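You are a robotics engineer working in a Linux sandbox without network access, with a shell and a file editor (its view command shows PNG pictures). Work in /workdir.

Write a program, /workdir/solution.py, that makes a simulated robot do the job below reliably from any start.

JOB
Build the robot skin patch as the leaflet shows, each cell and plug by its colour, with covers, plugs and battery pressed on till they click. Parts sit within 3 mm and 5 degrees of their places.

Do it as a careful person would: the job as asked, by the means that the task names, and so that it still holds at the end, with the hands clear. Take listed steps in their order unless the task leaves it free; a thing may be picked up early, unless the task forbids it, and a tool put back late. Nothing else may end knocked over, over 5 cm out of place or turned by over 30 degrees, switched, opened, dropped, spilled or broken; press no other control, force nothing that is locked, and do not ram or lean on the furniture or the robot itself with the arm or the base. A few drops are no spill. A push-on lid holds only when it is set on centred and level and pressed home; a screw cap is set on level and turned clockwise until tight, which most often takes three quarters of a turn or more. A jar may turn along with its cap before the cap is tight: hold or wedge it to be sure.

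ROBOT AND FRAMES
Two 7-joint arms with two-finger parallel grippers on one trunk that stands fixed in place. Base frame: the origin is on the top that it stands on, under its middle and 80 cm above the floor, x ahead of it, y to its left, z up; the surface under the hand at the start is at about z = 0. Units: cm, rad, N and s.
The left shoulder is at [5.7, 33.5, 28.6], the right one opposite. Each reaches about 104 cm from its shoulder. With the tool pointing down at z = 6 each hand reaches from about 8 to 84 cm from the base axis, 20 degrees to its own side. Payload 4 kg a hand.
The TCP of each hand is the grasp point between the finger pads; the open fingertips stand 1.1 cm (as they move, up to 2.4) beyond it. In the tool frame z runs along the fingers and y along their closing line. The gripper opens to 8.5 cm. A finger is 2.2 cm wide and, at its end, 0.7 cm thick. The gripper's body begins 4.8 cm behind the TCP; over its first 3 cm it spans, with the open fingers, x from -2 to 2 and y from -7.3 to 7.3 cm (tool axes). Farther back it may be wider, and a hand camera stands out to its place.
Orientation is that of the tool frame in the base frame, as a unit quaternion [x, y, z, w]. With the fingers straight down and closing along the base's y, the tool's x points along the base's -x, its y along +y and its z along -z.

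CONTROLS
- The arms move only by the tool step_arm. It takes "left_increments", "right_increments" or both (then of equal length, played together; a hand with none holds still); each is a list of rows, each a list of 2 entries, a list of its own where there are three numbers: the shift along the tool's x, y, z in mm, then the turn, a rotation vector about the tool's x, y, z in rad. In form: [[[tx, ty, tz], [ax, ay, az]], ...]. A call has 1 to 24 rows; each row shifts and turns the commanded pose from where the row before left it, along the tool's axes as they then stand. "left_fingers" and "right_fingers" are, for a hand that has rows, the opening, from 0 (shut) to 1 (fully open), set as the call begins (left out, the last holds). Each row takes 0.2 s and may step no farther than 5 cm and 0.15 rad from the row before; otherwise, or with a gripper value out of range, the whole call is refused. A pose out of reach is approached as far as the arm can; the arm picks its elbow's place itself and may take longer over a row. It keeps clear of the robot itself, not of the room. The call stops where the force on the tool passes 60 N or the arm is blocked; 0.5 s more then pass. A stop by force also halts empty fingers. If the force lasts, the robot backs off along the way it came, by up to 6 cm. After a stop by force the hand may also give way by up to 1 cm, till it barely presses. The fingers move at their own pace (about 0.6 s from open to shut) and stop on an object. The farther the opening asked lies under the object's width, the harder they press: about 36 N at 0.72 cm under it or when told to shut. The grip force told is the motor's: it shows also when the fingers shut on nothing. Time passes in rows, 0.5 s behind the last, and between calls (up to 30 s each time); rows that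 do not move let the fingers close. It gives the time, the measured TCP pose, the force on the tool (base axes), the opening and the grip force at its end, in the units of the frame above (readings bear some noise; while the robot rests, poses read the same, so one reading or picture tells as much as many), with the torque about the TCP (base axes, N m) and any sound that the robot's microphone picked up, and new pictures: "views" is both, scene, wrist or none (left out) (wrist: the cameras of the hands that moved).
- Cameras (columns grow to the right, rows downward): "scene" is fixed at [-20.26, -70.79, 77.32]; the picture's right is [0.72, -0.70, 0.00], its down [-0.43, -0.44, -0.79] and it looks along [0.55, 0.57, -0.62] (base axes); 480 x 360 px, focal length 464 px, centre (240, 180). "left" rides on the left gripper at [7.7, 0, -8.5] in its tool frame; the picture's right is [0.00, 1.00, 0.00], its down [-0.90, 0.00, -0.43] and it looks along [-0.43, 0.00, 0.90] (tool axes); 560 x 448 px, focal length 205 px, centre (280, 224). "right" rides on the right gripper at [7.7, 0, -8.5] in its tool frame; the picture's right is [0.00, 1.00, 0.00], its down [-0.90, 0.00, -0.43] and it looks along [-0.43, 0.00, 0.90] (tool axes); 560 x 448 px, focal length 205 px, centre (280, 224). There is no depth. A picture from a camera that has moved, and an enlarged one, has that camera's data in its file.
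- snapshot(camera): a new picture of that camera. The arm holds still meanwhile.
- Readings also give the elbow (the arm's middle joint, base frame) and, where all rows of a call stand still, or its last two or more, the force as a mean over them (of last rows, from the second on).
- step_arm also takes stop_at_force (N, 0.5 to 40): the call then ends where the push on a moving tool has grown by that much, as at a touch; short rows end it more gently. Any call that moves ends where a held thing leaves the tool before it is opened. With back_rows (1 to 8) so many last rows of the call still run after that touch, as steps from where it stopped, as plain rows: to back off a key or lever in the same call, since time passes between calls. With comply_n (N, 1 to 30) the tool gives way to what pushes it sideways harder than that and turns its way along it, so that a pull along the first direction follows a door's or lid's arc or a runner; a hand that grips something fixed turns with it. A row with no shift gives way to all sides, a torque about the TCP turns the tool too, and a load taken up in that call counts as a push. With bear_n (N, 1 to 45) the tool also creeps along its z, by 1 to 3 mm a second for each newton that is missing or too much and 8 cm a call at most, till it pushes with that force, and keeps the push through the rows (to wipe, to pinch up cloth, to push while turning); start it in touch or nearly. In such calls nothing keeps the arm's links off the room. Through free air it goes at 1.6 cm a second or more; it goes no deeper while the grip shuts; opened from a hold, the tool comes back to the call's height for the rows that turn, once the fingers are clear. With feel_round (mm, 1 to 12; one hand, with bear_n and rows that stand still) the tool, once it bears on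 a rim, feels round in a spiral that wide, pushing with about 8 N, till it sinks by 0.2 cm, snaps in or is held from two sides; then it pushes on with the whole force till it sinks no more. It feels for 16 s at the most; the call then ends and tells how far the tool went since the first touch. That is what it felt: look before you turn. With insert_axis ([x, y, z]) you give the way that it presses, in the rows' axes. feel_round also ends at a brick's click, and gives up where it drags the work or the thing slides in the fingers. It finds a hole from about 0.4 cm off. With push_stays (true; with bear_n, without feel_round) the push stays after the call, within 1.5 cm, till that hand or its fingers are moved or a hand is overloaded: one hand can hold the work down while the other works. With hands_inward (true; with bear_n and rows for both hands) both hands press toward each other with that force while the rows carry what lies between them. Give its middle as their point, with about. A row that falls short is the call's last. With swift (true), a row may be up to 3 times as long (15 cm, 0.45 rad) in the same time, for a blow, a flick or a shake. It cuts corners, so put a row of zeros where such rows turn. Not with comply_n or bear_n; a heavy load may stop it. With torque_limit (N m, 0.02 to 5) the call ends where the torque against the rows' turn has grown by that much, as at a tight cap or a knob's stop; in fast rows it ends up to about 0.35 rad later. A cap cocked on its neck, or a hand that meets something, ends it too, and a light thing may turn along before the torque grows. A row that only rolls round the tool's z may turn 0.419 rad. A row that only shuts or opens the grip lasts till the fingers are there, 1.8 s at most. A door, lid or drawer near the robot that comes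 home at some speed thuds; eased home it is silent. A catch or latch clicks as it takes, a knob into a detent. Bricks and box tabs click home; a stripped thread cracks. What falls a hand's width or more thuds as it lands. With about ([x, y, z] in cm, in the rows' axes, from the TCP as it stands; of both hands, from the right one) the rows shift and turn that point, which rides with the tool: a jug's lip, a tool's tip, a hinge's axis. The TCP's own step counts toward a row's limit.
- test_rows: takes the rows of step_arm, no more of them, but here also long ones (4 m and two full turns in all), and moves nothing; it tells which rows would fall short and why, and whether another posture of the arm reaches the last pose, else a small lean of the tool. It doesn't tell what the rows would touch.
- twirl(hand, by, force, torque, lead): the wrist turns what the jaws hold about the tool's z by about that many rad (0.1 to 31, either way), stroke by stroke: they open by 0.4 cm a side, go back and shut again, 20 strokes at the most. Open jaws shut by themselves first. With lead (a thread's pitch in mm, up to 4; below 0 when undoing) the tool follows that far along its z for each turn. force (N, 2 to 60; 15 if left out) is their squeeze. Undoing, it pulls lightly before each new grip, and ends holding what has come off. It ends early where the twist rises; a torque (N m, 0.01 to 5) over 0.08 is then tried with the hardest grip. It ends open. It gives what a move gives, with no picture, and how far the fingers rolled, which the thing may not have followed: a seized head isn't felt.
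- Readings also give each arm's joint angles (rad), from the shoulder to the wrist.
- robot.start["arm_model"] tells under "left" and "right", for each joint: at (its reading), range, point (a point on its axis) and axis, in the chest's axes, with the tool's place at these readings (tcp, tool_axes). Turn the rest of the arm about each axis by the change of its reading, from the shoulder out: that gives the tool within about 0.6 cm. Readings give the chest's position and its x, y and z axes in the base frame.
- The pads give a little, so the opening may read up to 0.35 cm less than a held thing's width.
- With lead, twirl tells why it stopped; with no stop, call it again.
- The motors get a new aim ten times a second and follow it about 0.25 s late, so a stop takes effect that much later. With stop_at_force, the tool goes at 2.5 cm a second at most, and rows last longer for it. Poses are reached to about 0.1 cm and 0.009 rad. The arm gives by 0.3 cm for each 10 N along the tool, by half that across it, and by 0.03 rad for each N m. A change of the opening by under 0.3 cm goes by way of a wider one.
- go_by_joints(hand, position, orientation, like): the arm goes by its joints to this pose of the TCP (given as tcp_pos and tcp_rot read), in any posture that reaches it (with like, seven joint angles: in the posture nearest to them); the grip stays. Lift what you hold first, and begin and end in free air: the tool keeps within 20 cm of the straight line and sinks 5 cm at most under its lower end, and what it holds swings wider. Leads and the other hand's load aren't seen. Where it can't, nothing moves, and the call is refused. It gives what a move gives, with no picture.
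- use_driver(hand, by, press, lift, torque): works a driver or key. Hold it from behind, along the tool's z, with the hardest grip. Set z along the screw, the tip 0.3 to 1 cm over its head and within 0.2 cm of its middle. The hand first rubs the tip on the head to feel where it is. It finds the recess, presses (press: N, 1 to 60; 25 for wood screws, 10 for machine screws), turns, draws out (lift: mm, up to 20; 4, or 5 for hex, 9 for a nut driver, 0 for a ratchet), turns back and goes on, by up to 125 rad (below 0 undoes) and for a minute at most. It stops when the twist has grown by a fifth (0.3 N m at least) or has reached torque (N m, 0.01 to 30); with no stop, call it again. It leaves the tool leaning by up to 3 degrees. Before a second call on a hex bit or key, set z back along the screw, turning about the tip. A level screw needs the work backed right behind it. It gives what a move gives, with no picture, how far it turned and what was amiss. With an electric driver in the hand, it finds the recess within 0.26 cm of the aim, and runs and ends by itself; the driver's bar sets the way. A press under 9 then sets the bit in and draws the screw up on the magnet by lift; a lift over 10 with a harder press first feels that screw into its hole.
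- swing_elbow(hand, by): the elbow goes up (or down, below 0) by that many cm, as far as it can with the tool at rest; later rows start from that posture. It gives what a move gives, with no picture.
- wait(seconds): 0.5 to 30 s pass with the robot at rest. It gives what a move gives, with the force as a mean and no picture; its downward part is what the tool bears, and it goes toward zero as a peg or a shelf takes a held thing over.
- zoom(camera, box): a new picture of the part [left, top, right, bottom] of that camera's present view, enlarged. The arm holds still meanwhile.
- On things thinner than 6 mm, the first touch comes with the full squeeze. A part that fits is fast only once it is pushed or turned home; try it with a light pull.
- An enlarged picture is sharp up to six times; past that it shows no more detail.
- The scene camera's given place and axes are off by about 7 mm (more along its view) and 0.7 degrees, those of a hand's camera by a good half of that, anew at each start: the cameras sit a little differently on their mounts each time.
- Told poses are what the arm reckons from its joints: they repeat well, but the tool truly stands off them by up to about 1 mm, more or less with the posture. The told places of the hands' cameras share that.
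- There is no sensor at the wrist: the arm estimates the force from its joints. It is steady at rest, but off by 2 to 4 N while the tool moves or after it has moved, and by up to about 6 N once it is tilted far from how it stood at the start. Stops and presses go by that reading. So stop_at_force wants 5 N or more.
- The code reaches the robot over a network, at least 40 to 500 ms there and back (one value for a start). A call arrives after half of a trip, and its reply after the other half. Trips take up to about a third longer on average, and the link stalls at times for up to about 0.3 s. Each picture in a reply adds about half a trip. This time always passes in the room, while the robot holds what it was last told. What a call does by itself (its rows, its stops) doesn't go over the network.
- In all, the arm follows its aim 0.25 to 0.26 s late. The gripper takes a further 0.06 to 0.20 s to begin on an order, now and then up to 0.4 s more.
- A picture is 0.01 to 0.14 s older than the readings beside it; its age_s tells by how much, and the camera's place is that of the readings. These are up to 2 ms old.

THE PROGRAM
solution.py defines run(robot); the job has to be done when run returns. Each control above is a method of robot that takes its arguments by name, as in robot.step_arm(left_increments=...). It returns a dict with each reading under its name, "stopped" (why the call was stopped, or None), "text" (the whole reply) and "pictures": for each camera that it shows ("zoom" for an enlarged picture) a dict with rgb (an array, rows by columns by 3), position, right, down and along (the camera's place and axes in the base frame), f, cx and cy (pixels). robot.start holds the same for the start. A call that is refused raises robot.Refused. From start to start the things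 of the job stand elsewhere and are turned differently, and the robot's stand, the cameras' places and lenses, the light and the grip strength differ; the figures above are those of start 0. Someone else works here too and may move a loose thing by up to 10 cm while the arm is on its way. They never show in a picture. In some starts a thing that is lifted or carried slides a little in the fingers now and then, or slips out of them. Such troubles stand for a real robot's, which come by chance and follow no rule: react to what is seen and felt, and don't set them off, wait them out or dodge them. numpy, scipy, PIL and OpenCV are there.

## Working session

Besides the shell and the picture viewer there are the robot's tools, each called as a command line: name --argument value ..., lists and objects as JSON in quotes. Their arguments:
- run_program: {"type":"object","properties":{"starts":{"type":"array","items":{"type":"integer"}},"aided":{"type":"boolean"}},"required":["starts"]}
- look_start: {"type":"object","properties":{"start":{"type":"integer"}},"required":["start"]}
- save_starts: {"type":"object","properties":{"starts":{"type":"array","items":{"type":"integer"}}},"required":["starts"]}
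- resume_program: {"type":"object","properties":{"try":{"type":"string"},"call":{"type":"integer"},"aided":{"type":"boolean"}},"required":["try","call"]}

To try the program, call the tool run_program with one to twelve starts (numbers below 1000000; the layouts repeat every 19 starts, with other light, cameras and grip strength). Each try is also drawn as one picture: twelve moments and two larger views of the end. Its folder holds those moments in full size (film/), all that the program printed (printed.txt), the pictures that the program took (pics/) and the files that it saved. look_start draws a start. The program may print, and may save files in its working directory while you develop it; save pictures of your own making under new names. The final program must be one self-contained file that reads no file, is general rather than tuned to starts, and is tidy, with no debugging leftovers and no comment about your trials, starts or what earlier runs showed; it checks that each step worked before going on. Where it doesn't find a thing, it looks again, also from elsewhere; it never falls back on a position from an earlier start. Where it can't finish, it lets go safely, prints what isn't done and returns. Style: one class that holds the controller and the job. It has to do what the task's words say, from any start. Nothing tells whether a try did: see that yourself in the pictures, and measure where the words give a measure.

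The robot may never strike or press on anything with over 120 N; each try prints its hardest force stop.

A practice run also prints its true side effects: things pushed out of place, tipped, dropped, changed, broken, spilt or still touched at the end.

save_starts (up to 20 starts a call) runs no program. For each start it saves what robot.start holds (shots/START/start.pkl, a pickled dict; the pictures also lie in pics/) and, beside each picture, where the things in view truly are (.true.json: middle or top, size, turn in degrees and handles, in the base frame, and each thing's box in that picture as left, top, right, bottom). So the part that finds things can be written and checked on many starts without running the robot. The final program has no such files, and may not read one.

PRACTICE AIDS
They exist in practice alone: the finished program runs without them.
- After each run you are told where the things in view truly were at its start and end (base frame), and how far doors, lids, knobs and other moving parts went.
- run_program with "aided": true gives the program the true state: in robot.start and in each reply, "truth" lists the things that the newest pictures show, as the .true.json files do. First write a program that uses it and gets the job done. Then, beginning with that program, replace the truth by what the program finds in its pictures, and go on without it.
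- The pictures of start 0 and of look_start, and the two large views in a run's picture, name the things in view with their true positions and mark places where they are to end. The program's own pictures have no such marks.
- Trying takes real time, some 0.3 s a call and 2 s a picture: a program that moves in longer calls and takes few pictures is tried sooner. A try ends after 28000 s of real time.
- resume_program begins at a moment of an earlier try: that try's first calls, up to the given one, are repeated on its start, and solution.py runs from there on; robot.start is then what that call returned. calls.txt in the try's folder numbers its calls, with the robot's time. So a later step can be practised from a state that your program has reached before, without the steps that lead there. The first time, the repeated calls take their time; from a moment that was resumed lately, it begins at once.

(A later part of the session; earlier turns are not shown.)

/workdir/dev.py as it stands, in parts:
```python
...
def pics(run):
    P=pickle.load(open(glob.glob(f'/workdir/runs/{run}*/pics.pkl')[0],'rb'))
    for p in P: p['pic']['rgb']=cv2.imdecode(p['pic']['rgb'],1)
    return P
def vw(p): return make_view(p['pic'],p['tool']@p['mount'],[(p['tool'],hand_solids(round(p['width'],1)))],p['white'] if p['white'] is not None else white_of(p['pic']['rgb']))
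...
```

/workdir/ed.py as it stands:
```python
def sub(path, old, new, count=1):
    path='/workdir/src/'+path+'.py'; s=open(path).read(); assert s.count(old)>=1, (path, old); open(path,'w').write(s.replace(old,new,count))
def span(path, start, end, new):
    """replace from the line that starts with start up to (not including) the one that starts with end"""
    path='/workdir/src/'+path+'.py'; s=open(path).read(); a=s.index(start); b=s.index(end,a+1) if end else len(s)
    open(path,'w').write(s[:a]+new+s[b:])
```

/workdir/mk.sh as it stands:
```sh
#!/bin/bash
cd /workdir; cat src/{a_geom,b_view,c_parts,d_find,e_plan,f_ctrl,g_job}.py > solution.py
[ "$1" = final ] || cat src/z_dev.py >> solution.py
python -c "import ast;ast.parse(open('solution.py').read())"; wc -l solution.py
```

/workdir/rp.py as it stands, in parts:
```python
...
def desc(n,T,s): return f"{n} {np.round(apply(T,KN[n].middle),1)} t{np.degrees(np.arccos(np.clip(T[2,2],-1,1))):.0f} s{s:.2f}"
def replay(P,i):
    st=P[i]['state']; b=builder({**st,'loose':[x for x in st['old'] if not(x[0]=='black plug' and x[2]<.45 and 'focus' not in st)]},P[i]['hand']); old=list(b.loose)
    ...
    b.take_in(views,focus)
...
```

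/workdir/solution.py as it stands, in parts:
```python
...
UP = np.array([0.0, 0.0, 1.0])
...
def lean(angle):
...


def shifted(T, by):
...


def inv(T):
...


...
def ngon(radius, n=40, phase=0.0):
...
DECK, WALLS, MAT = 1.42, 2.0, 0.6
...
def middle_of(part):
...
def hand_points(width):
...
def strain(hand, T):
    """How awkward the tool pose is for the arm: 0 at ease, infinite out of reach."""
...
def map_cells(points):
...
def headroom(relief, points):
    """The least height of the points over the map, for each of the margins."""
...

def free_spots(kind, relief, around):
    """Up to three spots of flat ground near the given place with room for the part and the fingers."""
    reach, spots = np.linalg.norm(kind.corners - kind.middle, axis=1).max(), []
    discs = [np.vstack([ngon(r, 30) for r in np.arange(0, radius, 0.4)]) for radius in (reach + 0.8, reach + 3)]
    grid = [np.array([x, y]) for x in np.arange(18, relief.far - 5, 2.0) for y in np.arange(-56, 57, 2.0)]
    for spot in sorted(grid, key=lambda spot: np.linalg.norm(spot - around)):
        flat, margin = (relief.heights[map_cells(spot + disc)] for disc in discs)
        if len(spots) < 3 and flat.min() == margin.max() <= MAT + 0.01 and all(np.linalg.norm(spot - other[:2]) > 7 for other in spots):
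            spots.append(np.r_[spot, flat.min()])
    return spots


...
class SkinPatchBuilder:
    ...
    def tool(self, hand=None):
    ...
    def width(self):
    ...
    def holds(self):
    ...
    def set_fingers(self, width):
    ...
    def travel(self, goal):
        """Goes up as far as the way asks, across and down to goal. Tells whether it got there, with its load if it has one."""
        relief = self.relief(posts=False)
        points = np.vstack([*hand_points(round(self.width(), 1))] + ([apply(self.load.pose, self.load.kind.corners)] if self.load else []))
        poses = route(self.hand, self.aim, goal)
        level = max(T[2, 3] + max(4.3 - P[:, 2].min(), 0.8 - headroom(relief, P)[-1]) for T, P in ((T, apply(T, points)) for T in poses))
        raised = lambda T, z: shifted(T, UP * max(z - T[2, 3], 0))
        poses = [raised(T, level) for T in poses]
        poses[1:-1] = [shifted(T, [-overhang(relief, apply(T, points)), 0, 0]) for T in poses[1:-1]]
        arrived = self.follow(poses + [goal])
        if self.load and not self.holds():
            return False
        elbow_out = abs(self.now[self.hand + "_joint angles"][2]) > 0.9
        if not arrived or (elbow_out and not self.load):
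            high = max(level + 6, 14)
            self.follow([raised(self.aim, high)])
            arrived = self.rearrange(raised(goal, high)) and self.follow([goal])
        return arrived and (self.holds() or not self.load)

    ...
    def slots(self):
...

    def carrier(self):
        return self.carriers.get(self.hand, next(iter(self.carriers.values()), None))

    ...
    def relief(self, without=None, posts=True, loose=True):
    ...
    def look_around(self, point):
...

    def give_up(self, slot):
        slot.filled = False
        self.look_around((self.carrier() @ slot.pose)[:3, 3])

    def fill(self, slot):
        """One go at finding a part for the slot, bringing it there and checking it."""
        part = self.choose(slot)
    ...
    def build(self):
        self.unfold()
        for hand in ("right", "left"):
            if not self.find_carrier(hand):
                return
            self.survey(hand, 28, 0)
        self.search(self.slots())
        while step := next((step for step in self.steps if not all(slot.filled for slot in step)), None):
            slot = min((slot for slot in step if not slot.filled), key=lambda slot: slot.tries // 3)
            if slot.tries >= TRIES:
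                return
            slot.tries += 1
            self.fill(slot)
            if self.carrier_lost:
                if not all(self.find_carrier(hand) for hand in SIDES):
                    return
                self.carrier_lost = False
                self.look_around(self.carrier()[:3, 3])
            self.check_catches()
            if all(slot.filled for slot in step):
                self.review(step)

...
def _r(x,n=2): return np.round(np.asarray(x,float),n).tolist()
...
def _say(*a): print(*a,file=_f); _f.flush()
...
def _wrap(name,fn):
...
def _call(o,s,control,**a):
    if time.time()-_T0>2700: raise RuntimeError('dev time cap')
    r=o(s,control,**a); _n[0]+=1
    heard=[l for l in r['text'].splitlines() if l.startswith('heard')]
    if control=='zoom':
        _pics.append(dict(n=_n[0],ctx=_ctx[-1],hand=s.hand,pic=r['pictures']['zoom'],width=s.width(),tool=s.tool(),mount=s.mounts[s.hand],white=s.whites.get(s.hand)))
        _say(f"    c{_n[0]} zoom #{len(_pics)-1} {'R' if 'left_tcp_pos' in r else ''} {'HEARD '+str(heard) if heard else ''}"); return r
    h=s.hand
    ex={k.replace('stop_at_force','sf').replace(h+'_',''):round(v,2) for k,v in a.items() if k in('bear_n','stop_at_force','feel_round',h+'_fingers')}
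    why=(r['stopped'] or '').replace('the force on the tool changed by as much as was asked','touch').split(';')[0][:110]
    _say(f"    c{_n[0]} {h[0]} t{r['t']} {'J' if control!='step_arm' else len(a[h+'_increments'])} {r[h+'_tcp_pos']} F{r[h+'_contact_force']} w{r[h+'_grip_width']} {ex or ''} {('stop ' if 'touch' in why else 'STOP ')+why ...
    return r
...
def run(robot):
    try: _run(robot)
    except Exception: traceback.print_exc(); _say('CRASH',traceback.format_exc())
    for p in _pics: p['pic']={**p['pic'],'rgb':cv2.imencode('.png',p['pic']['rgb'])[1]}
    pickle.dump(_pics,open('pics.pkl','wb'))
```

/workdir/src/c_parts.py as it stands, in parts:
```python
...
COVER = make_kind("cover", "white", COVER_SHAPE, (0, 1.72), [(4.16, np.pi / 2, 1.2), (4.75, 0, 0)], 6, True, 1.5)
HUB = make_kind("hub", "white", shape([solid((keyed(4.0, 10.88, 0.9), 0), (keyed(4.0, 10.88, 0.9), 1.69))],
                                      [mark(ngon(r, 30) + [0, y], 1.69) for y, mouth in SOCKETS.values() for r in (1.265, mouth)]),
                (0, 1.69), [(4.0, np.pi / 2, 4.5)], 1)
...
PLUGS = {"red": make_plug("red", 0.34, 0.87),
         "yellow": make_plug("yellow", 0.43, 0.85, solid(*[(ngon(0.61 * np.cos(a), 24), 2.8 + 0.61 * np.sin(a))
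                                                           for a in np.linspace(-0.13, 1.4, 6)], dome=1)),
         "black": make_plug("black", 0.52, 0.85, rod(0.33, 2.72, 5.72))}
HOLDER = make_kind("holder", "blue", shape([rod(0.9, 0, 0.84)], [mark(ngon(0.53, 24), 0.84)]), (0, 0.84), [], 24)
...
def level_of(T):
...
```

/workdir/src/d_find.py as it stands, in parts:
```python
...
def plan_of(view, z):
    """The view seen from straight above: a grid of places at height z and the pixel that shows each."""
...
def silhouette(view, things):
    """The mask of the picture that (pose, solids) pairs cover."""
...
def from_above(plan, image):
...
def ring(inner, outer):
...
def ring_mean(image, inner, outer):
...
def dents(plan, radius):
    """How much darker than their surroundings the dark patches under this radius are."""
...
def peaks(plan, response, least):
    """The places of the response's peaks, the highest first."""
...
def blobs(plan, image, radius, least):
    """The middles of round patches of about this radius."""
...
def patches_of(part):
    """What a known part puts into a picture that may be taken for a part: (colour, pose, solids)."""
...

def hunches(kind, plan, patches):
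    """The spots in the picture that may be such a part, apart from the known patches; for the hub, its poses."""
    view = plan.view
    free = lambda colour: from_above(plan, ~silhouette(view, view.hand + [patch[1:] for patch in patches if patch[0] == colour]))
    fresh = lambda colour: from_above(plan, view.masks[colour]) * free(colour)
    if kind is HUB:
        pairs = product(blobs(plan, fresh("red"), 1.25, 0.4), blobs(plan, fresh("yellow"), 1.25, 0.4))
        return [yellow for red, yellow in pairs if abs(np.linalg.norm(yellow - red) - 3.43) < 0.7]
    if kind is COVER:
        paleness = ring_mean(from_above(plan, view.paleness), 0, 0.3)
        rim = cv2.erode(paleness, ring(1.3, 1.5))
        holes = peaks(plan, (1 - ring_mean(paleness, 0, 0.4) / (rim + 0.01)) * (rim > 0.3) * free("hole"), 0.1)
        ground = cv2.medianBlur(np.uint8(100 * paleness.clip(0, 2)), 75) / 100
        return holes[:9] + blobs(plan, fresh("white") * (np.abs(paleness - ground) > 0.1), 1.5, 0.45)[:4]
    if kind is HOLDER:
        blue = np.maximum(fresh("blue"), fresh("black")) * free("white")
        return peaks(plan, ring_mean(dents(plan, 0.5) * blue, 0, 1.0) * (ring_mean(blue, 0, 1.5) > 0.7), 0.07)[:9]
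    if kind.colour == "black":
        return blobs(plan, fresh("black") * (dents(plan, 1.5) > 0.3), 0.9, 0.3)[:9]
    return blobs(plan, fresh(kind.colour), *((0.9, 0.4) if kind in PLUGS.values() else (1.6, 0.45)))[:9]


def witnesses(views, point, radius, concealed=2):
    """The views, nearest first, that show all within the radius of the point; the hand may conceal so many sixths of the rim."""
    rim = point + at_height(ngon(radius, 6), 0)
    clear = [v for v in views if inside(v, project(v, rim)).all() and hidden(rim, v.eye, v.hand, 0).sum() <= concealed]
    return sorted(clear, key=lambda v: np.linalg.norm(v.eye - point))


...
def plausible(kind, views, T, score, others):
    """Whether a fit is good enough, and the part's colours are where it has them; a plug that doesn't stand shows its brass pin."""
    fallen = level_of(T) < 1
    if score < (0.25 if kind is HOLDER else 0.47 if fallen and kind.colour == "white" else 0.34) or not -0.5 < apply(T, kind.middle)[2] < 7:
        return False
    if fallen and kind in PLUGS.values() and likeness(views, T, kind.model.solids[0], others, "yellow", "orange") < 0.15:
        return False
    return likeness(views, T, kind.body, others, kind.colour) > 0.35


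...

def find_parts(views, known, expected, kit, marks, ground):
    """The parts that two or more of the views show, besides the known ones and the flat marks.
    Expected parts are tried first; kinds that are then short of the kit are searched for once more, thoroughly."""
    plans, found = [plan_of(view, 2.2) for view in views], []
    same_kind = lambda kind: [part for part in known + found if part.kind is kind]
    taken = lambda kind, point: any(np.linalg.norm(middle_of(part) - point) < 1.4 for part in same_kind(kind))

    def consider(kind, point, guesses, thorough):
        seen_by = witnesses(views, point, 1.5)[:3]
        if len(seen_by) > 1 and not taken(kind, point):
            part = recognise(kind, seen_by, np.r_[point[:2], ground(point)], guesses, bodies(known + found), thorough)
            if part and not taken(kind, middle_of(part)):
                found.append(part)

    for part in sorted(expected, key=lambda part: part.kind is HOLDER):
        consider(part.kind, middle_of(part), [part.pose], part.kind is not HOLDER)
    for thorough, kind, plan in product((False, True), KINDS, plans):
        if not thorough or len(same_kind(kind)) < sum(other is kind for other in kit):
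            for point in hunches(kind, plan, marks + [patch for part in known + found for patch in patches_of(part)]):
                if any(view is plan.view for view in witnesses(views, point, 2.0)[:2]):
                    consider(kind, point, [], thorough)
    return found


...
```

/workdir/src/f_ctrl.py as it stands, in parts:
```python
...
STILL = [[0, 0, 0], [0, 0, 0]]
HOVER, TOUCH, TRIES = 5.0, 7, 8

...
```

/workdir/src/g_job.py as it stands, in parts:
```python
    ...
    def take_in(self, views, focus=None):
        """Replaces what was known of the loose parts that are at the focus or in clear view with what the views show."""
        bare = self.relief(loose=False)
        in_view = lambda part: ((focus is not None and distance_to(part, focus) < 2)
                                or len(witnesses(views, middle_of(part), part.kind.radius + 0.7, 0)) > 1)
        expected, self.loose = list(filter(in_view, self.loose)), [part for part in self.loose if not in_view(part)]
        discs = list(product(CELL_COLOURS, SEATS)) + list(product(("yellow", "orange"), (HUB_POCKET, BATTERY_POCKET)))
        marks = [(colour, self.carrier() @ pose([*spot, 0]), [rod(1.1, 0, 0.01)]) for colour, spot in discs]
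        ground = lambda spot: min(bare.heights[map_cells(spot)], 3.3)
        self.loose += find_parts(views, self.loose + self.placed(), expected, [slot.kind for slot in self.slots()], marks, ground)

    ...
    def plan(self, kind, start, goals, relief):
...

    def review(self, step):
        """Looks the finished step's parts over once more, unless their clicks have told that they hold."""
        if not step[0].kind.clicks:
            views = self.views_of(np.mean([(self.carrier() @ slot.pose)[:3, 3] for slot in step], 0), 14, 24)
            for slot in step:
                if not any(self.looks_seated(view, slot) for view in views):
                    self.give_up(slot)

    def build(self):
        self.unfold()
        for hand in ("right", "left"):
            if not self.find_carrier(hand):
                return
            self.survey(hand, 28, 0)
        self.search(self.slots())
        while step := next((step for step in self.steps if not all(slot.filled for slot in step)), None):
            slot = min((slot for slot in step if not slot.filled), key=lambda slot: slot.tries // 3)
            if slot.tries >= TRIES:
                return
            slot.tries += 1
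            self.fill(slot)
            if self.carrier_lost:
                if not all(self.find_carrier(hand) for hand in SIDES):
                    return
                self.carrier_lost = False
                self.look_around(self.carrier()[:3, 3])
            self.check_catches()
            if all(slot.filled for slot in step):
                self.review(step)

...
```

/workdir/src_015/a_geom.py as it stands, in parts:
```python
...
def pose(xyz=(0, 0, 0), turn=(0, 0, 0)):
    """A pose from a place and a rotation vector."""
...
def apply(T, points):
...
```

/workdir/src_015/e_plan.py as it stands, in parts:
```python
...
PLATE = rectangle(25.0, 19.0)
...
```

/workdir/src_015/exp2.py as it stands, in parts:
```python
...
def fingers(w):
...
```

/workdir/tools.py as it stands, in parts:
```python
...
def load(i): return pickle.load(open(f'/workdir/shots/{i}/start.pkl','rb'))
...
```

```bash
cd /workdir && python - <<'E'
from ed import *
span('d_find','def hunches(','def witnesses(','''def hunches(kind, plan, patches, ground):
    """The spots in the picture, apart from the known patches, that may be such a part; each with the poses that its look suggests."""
    view = plan.view
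    free = lambda colour: from_above(plan, ~silhouette(view, view.hand + [patch[1:] for patch in patches if patch[0] == colour]))
    fresh = lambda colour: from_above(plan, view.masks[colour]) * free(colour)
    if kind is HUB:
        pairs = product(blobs(plan, fresh("red"), 1.25, 0.4), blobs(plan, fresh("yellow"), 1.25, 0.4))
        return [(yellow, [pose([*yellow[:2], ground(yellow)], [0, 0, np.arctan2(*(yellow - red)[1::-1]) - np.pi / 2])])
                for red, yellow in pairs if abs(np.linalg.norm(yellow - red) - 3.43) < 0.7]
    if kind is COVER:
        paleness = ring_mean(from_above(plan, view.paleness), 0, 0.3)
        rim = cv2.erode(paleness, ring(1.3, 1.5))
        holes = peaks(plan, (1 - ring_mean(paleness, 0, 0.4) / (rim + 0.01)) * (rim > 0.3) * free("hole"), 0.1)
        background = cv2.medianBlur(np.uint8(100 * paleness.clip(0, 2)), 75) / 100
        spots = holes[:8] + blobs(plan, fresh("white") * (np.abs(paleness - background) > 0.1), 1.5, 0.45)
    elif kind is HOLDER:
        blue = np.maximum(fresh("blue"), fresh("black")) * free("white")
        spots = peaks(plan, ring_mean(dents(plan, 0.5) * blue, 0, 1.0) * (ring_mean(blue, 0, 1.5) > 0.7), 0.07)
    elif kind.colour == "black":
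        spots = blobs(plan, fresh("black") * (dents(plan, 1.5) > 0.3), 0.9, 0.3)
    else:
        spots = blobs(plan, fresh(kind.colour), *((0.9, 0.4) if kind in PLUGS.values() else (1.6, 0.45)))
    return [(spot, []) for spot in spots[:10]]


''')
sub('d_find','''            for point in hunches(kind, plan, marks + [patch for part in known + found for patch in patches_of(part)]):
                if any(view is plan.view for view in witnesses(views, point, 2.0)[:2]):
                    consider(kind, point, [], thorough)''','''            for point, guesses in hunches(kind, plan, marks + [patch for part in known + found for patch in patches_of(part)], ground):
                if any(view is plan.view for view in witnesses(views, point, 1.5)[:2]):
                    consider(kind, point, guesses, thorough)''')
sub('d_find','''    fallen = level_of(T) < 1
    if score < (0.25 if kind is HOLDER else 0.47 if fallen and kind.colour == "white" else 0.34) or not -0.5 < apply(T, kind.middle)[2] < 7:
        return False
    if fallen and kind in PLUGS.values() and''','''    doubtful = kind.colour in ("white", "black") and T[2, 2] < 0.93
    if score < (0.25 if kind is HOLDER else 0.46 if doubtful else 0.34) or not -0.5 < apply(T, kind.middle)[2] < 7:
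        return False
    if level_of(T) < 1 and kind in PLUGS.values() and''')
E
cat > t18.py <<'E'
from rp import *
import cProfile,pstats,collections
import t11
P=pics('015_start27'); C=collections.Counter(); N=collections.Counter()
import dev
o=dev.recognise
def rec(kind,views,spot,guesses,others,thorough):
    t=time.process_time(); r=o(kind,views,spot,guesses,others,thorough); k=(kind.name,thorough,r is not None); C[k]+=time.process_time()-t; N[k]+=1; return r
dev.recognise=rec
for i in (8,17):
    C.clear(); N.clear(); t=time.process_time(); b,new,_=replay(P,i); print(i,round(time.process_time()-t),[(k,N[k],round(v,1)) for k,v in C.most_common(8)])
    print([desc(p.kind.name,p.pose,p.score) for p in new])
E
OMP_NUM_THREADS=1 python t18.py
```

```text
8 59 [(('black plug', True, False), 20, 32.0), (('black plug', False, False), 20, 18.4), (('cover', False, True), 7, 1.2), (('holder', False, False), 16, 0.7), (('hub', False, False), 1, 0.5), (('hub', False, True), 1, 0.5), (('cover', False, False), 2, 0.4), (('battery', False, True), 1, 0.4)]
['hub [ 19.6 -31.4   1.4] t6 s0.57', 'cover [ 38.4 -27.7   1.5] t0 s0.54', 'cover [ 40.1 -21.2   1.5] t1 s0.51', 'cover [ 32.1 -21.8   1.6] t1 s0.51', 'cover [ 38.8 -34.7   1.5] t3 s0.49', 'cover [ 32.6 -35.7   1.6] t2 s0.52', 'cover [ 30.9 -28.    1.5] t1 s0.57', 'cover [ 31.4 -50.7   0.8] t3 s0.47', 'battery [ 28.9 -42.9   1.6] t0 s0.58']
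17 37 [(('black plug', False, False), 24, 27.5), (('cover', False, False), 18, 3.6), (('green cell', False, True), 3, 0.7), (('yellow plug', False, True), 1, 0.6), (('purple cell', False, True), 2, 0.5), (('orange cell', False, True), 2, 0.5), (('holder', False, False), 6, 0.4), (('holder', False, True), 3, 0.2)]
['green cell [38.1 28.1  1.2] t1 s0.49', 'green cell [32.4 28.8  1.3] t1 s0.47', 'green cell [25.1 46.7  1. ] t13 s0.53', 'orange cell [37.2 18.8  1.4] t1 s0.45', 'orange cell [36.2 43.4  1.3] t1 s0.51', 'purple cell [31.2 34.9  1.2] t1 s0.49', 'purple cell [39.6 33.4  1.2] t1 s0.48', 'black plug [24.2 28.3  2.4] t0 s0.64', 'red plug [20.  44.8  1.7] t1 s0.70', 'yellow plug [18.3 34.1  0.8] t92 s0.56', 'holder [24.2 24.5  1. ] t0 s0.50', 'holder [24.1 38.3  1. ] t0 s0.37', 'holder [24.4 31.5  1. ] t0 s0.37']
```

```bash
cd /workdir && cat > t18.py <<'E'
from rp import *
import dev
K=PLUGS['black']
for run,i in (('015_start27',8),('015_start27',17),('015_start30',8),('015_start23',33),('015_start20',121)):
    P=pics(run); i=min((j for j,p in enumerate(P) if 'state' in p and p['state']['n']==5),key=lambda j:abs(j-i)); st=P[i]['state']; views=[vw(p) for p in P[i-4:i+1]]
    true=[apply(T,K.middle) for n,T,s in [x for p in P if 'state' in p for x in p['state']['loose']] if n=='black plug' and s>.58][0]
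    out=[]
    for v in views:
        plan=plan_of(v,2.2); img=from_above(plan,v.masks['black']&~silhouette(v,v.hand))*(dents(plan,1.5)>.3)
        resp=cv2.GaussianBlur(ring_mean(img,0,.9)-.7*ring_mean(img,1.3,1.9),(0,0),1.5)
        for s,_ in hunches(K,plan,[],lambda s:0):
            W=witnesses(views,s,1.5)
            if len(W)>1 and any(w is v for w in W[:2]):
                j=np.unravel_index(np.linalg.norm(plan.places-s,axis=-1).argmin(),resp.shape)
                out.append(f"{'*' if np.linalg.norm((s-true)[:2])<2.5 else ''}({s[0]:.0f},{s[1]:.0f}):{resp[j]:.2f}")
    print(run,i,' '.join(out))
E
OMP_NUM_THREADS=1 python t18.py
```

```text
015_start27 8 (23,-11):0.72 (33,-11):0.69 (23,-9):0.62 (30,1):0.62 (30,7):0.62 (26,-11):0.61 (38,-28):0.75 (40,-21):0.75 (33,-11):0.73 (32,-22):0.72 (23,-11):0.72 (17,-31):0.67 (39,-35):0.60 (40,-21):0.59 (38,-28):0.58 (17,-34):0.60 (21,-34):0.60 (32,-51):0.57 (39,-35):0.56 (34,-60):0.52 (32,-51):0.32
015_start27 17 (46,-3):0.60 (46,3):0.58 (45,13):0.56 (46,-1):0.56 (46,6):0.56 (24,-10):0.70 (23,-8):0.66 (46,-3):0.60 (45,23):0.59 (45,26):0.58 (31,11):0.58 *(24,28):0.76 (45,31):0.58 (46,19):0.57 (45,28):0.56 (46,16):0.55 (45,26):0.55 (45,21):0.54 (46,14):0.53 (31,52):0.93 *(24,28):0.78 (45,28):0.52 (46,32):0.41 (31,52):0.95
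015_start30 8 (23,8):0.73 (16,-13):0.61 (22,7):0.69 (18,-25):0.69 (22,-15):0.69 (16,-15):0.61 (16,-13):0.60 (16,-16):0.67 (18,-25):0.65 (27,-15):0.57 (33,-37):0.53 (22,-38):0.49 (45,-53):0.73 (45,-59):0.70 (27,-56):0.54 (45,-52):0.69 (45,-58):0.69
015_start23 33 (30,4):0.62 (45,6):0.58 (27,-6):0.55 (45,-2):0.54 (45,18):0.59 (45,7):0.58 *(26,10):0.56 (45,9):0.55 (45,14):0.55 (45,16):0.53 (26,-4):0.51 (26,-2):0.49 (27,-6):0.48 (45,17):0.57 (45,22):0.56 (45,18):0.52 (45,14):0.41 (31,43):0.95 (31,64):0.82 (31,63):0.94 (31,43):0.90
015_start20 121 (26,-7):0.77 (17,-7):0.70 (16,-3):0.70 (25,2):0.67 (16,-5):0.67 (21,-7):0.66 (23,-7):0.66 (16,-5):0.71 (16,-3):0.70 (22,6):0.67 (19,-8):0.67 (46,-12):0.67 (25,-1):0.66 (19,-1):0.66 (25,-8):0.64 (22,4):0.63 (36,-8):0.62 (46,-12):0.72 (34,-60):0.55
```

```bash
cd /workdir && python - <<'E'
from ed import *
span('e_plan','def free_spots(',None,'''def free_spots(kind, relief, around):
    """Up to three spots on the mats near the given place with room for the part and, where it can be had, for the fingers."""
    reach, spots = np.linalg.norm(kind.corners - kind.middle, axis=1).max(), []
    tight, wide = (np.vstack([ngon(r, 30) for r in np.arange(0, radius, 0.4)]) for radius in (reach + 0.8, reach + 3))
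    rise = lambda spot, disc: relief.heights[map_cells(spot + disc)] - MAT
    grid = [spot for spot in map(np.array, product(np.arange(18, 42, 1.5), np.arange(-57, 58, 1.5))) if np.abs(rise(spot, tight)).max() < 0.01]
    for spot in sorted(grid, key=lambda spot: np.linalg.norm(spot - around) + 25 * (rise(spot, wide).max() > 0.01)):
        if len(spots) < 3 and all(np.linalg.norm(spot - other[:2]) > 7 for other in spots):
            spots.append(np.r_[spot, MAT])
    return spots
''')
sub('f_ctrl','''        level = max(T[2, 3] + max(4.3 - P[:, 2].min(), 0.8 - headroom(relief, P)[-1]) for T, P in ((T, apply(T, points)) for T in poses))
        raised = lambda T, z: shifted(T, UP * max(z - T[2, 3], 0))
        poses = [raised(T, level) for T in poses]
''','''        needs = np.array([T[2, 3] + max(4.3 - P[:, 2].min(), 0.8 - headroom(relief, P)[-1]) for T, P in ((T, apply(T, points)) for T in poses)])
        raised = lambda T, z: shifted(T, UP * max(z - T[2, 3], 0))
        poses = [raised(T, (needs - 1.5 * np.clip(np.abs(np.arange(len(needs)) - k) - 1, 0, None)).max()) for k, T in enumerate(poses)]
''')
sub('f_ctrl','high = max(level + 6, 14)','high = max(needs.max() + 6, 14)')
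sub('g_job','''    def carrier(self):''','''    def open_step(self):
        """The first step of the leaflet that isn't done; empty when all are."""
        return next((step for step in self.steps if not all(slot.filled for slot in step)), [])

    def carrier(self):''')
sub('g_job','[slot.kind for slot in self.slots()], marks, ground)','[slot.kind for slot in self.open_step()], marks, ground)')
sub('g_job','''        while step := next((step for step in self.steps if not all(slot.filled for slot in step)), None):''','''        while step := self.open_step():''')
sub('g_job','''    def give_up(self, slot):
        slot.filled = False
        self.look_around((self.carrier() @ slot.pose)[:3, 3])
''','''    def give_up(self, slot):
        """Counts the slot as empty again and looks where its part is."""
        slot.filled = False
        self.loose.append(Record(kind=slot.kind, pose=self.carrier() @ slot.pose, score=0.5))
        self.look_around(middle_of(self.loose[-1]))
''')
sub('d_find','''Expected parts are tried first; kinds that are then short of the kit are searched for once more, thoroughly.''','''Expected parts are tried first; kinds of which fewer than the wanted ones are then known are searched for once more, thoroughly.''')
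sub('d_find','expected, kit, marks','expected, wanted, marks')
sub('d_find','for other in kit)','for other in wanted)')
sub('z_dev',"    except Exception: traceback.print_exc(); _say('CRASH',traceback.format_exc())","    except Exception as e: print('CRASH',repr(e)[:150]); _say('CRASH',traceback.format_exc())")
sub('z_dev',"_T0>2700","_T0>3300")
open('src/chaos.py','w').write('''
_rng=[None]; _P=0.22
def _chaos(o,s,poses,stride=4.0,**k):
    if _rng[0] is None: _rng[0]=np.random.default_rng(int(s.robot.start['pictures']['scene']['rgb'].sum()))
    rng=_rng[0]
    if not(s.load and stride==4.0 and not k and len(poses)>6 and _ctx[-1]=='travel' and s.holds() and 'set_down' not in _ctx and rng.random()<_P*(1.8 if s.load.kind.order!=6 else 1)): return o(s,poses,stride,**k)
    n=int(rng.integers(2,len(poses)))
    if not o(s,poses[:n]): return False
    tilt=0 if rng.random()<.55 or s.load.kind is HUB else rng.uniform(.4,1.1)*rng.choice([-1,1]); A=s.aim
    if tilt:
        pts=np.vstack([*hand_points(round(s.width(),1)),apply(s.load.pose,s.load.kind.corners)]); relief=s.relief(posts=False)
        if not np.isfinite(strain(s.hand,A@lean(tilt))): tilt=-tilt
        if not np.isfinite(strain(s.hand,A@lean(tilt))): tilt=0
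        Ts=[A@lean(tilt*j/8) for j in range(1,9)]
        o(s,[shifted(T,UP*max(0,1.2-headroom(relief,apply(T,pts))[-1])) for T in Ts])
    T=s.tool()@s.load.pose; _say(f"  CHAOS {s.load.kind.name} at {_r(apply(T,s.load.kind.middle),1)} tilt {np.degrees(np.arccos(T[2,2])):.0f} oncarrier {_r(apply(inv(s.carrier()),T[:3,3])[:2],1)}")
    s.set_fingers(s.load.width+1.5); o(s,[shifted(s.aim,3*UP),shifted(A,3*UP)]); s.set_fingers(0)
    return False
_wrap('follow',_chaos)
''')
s=open('mk.sh').read().replace('python -c','[ "$1" = chaos ] && cat src/chaos.py >> solution.py\npython -c'); open('mk.sh','w').write(s)
E
./mk.sh chaos; python lint.py | head; OMP_NUM_THREADS=1 python t11.py 1 "green cell" cover battery "yellow plug" "black plug" hub; sed -n 20,30p t11.py
```

```text
1536 solution.py
undefined found in consider
undefined views in consider
undefined known in consider
undefined taken in consider
undefined ground in consider
undefined views in residuals
undefined spots in residuals
undefined sightings in residuals
undefined unpack in residuals
undefined table in effort
green cell 1 [30.  40.5] l c2.3 w3.0 tilts 9/9 >1 (1s)
green cell 0 [ 24. -21.] l c2.5 w3.0 tilts 31/31 >0 (1s) | l c6.1 w3.4 tilts 36/54 >1 (0s) | l c1.6 w3.0 tilts 0/0 >1 (0s)
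green cell -1 [24. 27.] r c9.4 w3.0 tilts 63/39 >0 (0s) | l c5.2 w3.0 tilts 39/39 >0 (1s) | r c8.5 w3.4 tilts 27/63 >1 (0s) | l c1.3 w3.0 tilts 0/0 >1 (0s)
cover 1 [ 24. -18.] l c0.7 w4.16 tilts 0/0 >1 (1s)
cover 0 [ 24. -18.] l c2.1 w4.16 tilts 31/31 >0 (2s) | l c6.8 w4.75 tilts 45/45 >1 (0s)
cover -1 [ 24. -21.] l c3.9 w4.16 tilts 54/46 >0 (0s) | l c3.0 w4.16 tilts 31/31 >0 (2s) | r c8.6 w4.16 tilts 39/63 >1 (0s)
battery 1 [31.5 37.5] l c1.3 w3.0 tilts 18/18 >1 (1s)
battery 0 [31.5 37.5] l c2.9 w3.0 tilts 54/36 >1 (0s) | l c1.2 w3.0 tilts 9/9 >1 (0s)
battery -1 [30.  40.5] r c4.9 w3.0 tilts 36/54 >0 (0s) | l c2.9 w3.0 tilts 54/36 >1 (0s) | l c1.1 w3.0 tilts 9/9 >1 (0s)
yellow plug 1 [24. 27.] l c0.7 w1.7 tilts 18/18 >1 (0s)
yellow plug 0 [ 33. -39.] r c2.2 w1.7 tilts 18/18 >0 (0s) | l c3.7 w1.7 tilts 54/36 >1 (0s)
yellow plug -1 [ 30. -39.] l c3.4 w1.7 tilts 54/36 >0 (0s) | r c2.3 w1.7 tilts 18/18 >0 (0s) | l c3.7 w1.7 tilts 54/36 >1 (0s)
black plug 1 [33.  40.5] l c0.5 w1.7 tilts 9/9 >1 (0s)
black plug 0 [33.  40.5] l c0.7 w1.7 tilts 9/9 >0 (0s) | l c3.2 w1.7 tilts 36/54 >1 (0s)
black plug -1 [31.5 40.5] r c4.8 w1.7 tilts 45/45 >0 (0s) | l c2.8 w1.7 tilts 45/45 >1 (0s)
                if m.goal is goal: break
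                part.pose=m.goal
            print(name,level,spot[:2],' | '.join(out),flush=True)Traceback (most recent call last):
  File "/workdir/t11.py", line 14, in <module>
    spot=free_spots(k,b.relief(),rng.uniform([18,-45],[40,45]))[0]; R=rests(k,level)
         ~~~~~~~~~~~~~~~~~~~~~~~~~~~~~~~~~~~~~~~~~~~~~~~~~~~~~~^^^
IndexError: list index out of range
```

```bash
cd /workdir && python - <<'E'
from ed import *
sub('f_ctrl','HOVER, TOUCH, TRIES = 5.0, 7, 8','HOVER, TOUCH, TRIES = 5.0, 7, 12')
sub('g_job','''            slot = min((slot for slot in step if not slot.filled), key=lambda slot: slot.tries // 3)
''','''            slot = min((slot for slot in step if not slot.filled), key=lambda slot: (not self.in_the_way(slot.kind), slot.tries // 3))
''')
sub('g_job','''    def review(self, step):''','''    def in_the_way(self, kind):
        """Whether a loose part of this kind lies on the carrier."""
        return any(part.kind is kind and np.all(np.abs(apply(inv(self.carrier()), middle_of(part))[:2]) < PLATE.max(0)) for part in self.loose)

    def review(self, step):''')
E
./mk.sh chaos; cat ev.sh
```

```text
1540 solution.py
#!/bin/bash
# events of a run
for d in /workdir/runs/$1*; do echo "#### $(basename $d): $(tail -1 $d/calls.txt) | $(grep ^END $d/log.txt | tail -1)"; awk '/^== /{h=$0} /CRASH|FAILED|NOT |DETOUR|PRESS|LOOKED|SET_|pop|NONE|GAVE|NO CARR|HEARD|thud|STOP|^SURV.*(-4|7|3)\)/{if(h){print h; h=""} print}' $d/log.txt | cut -c1-${2:-170}; done
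```

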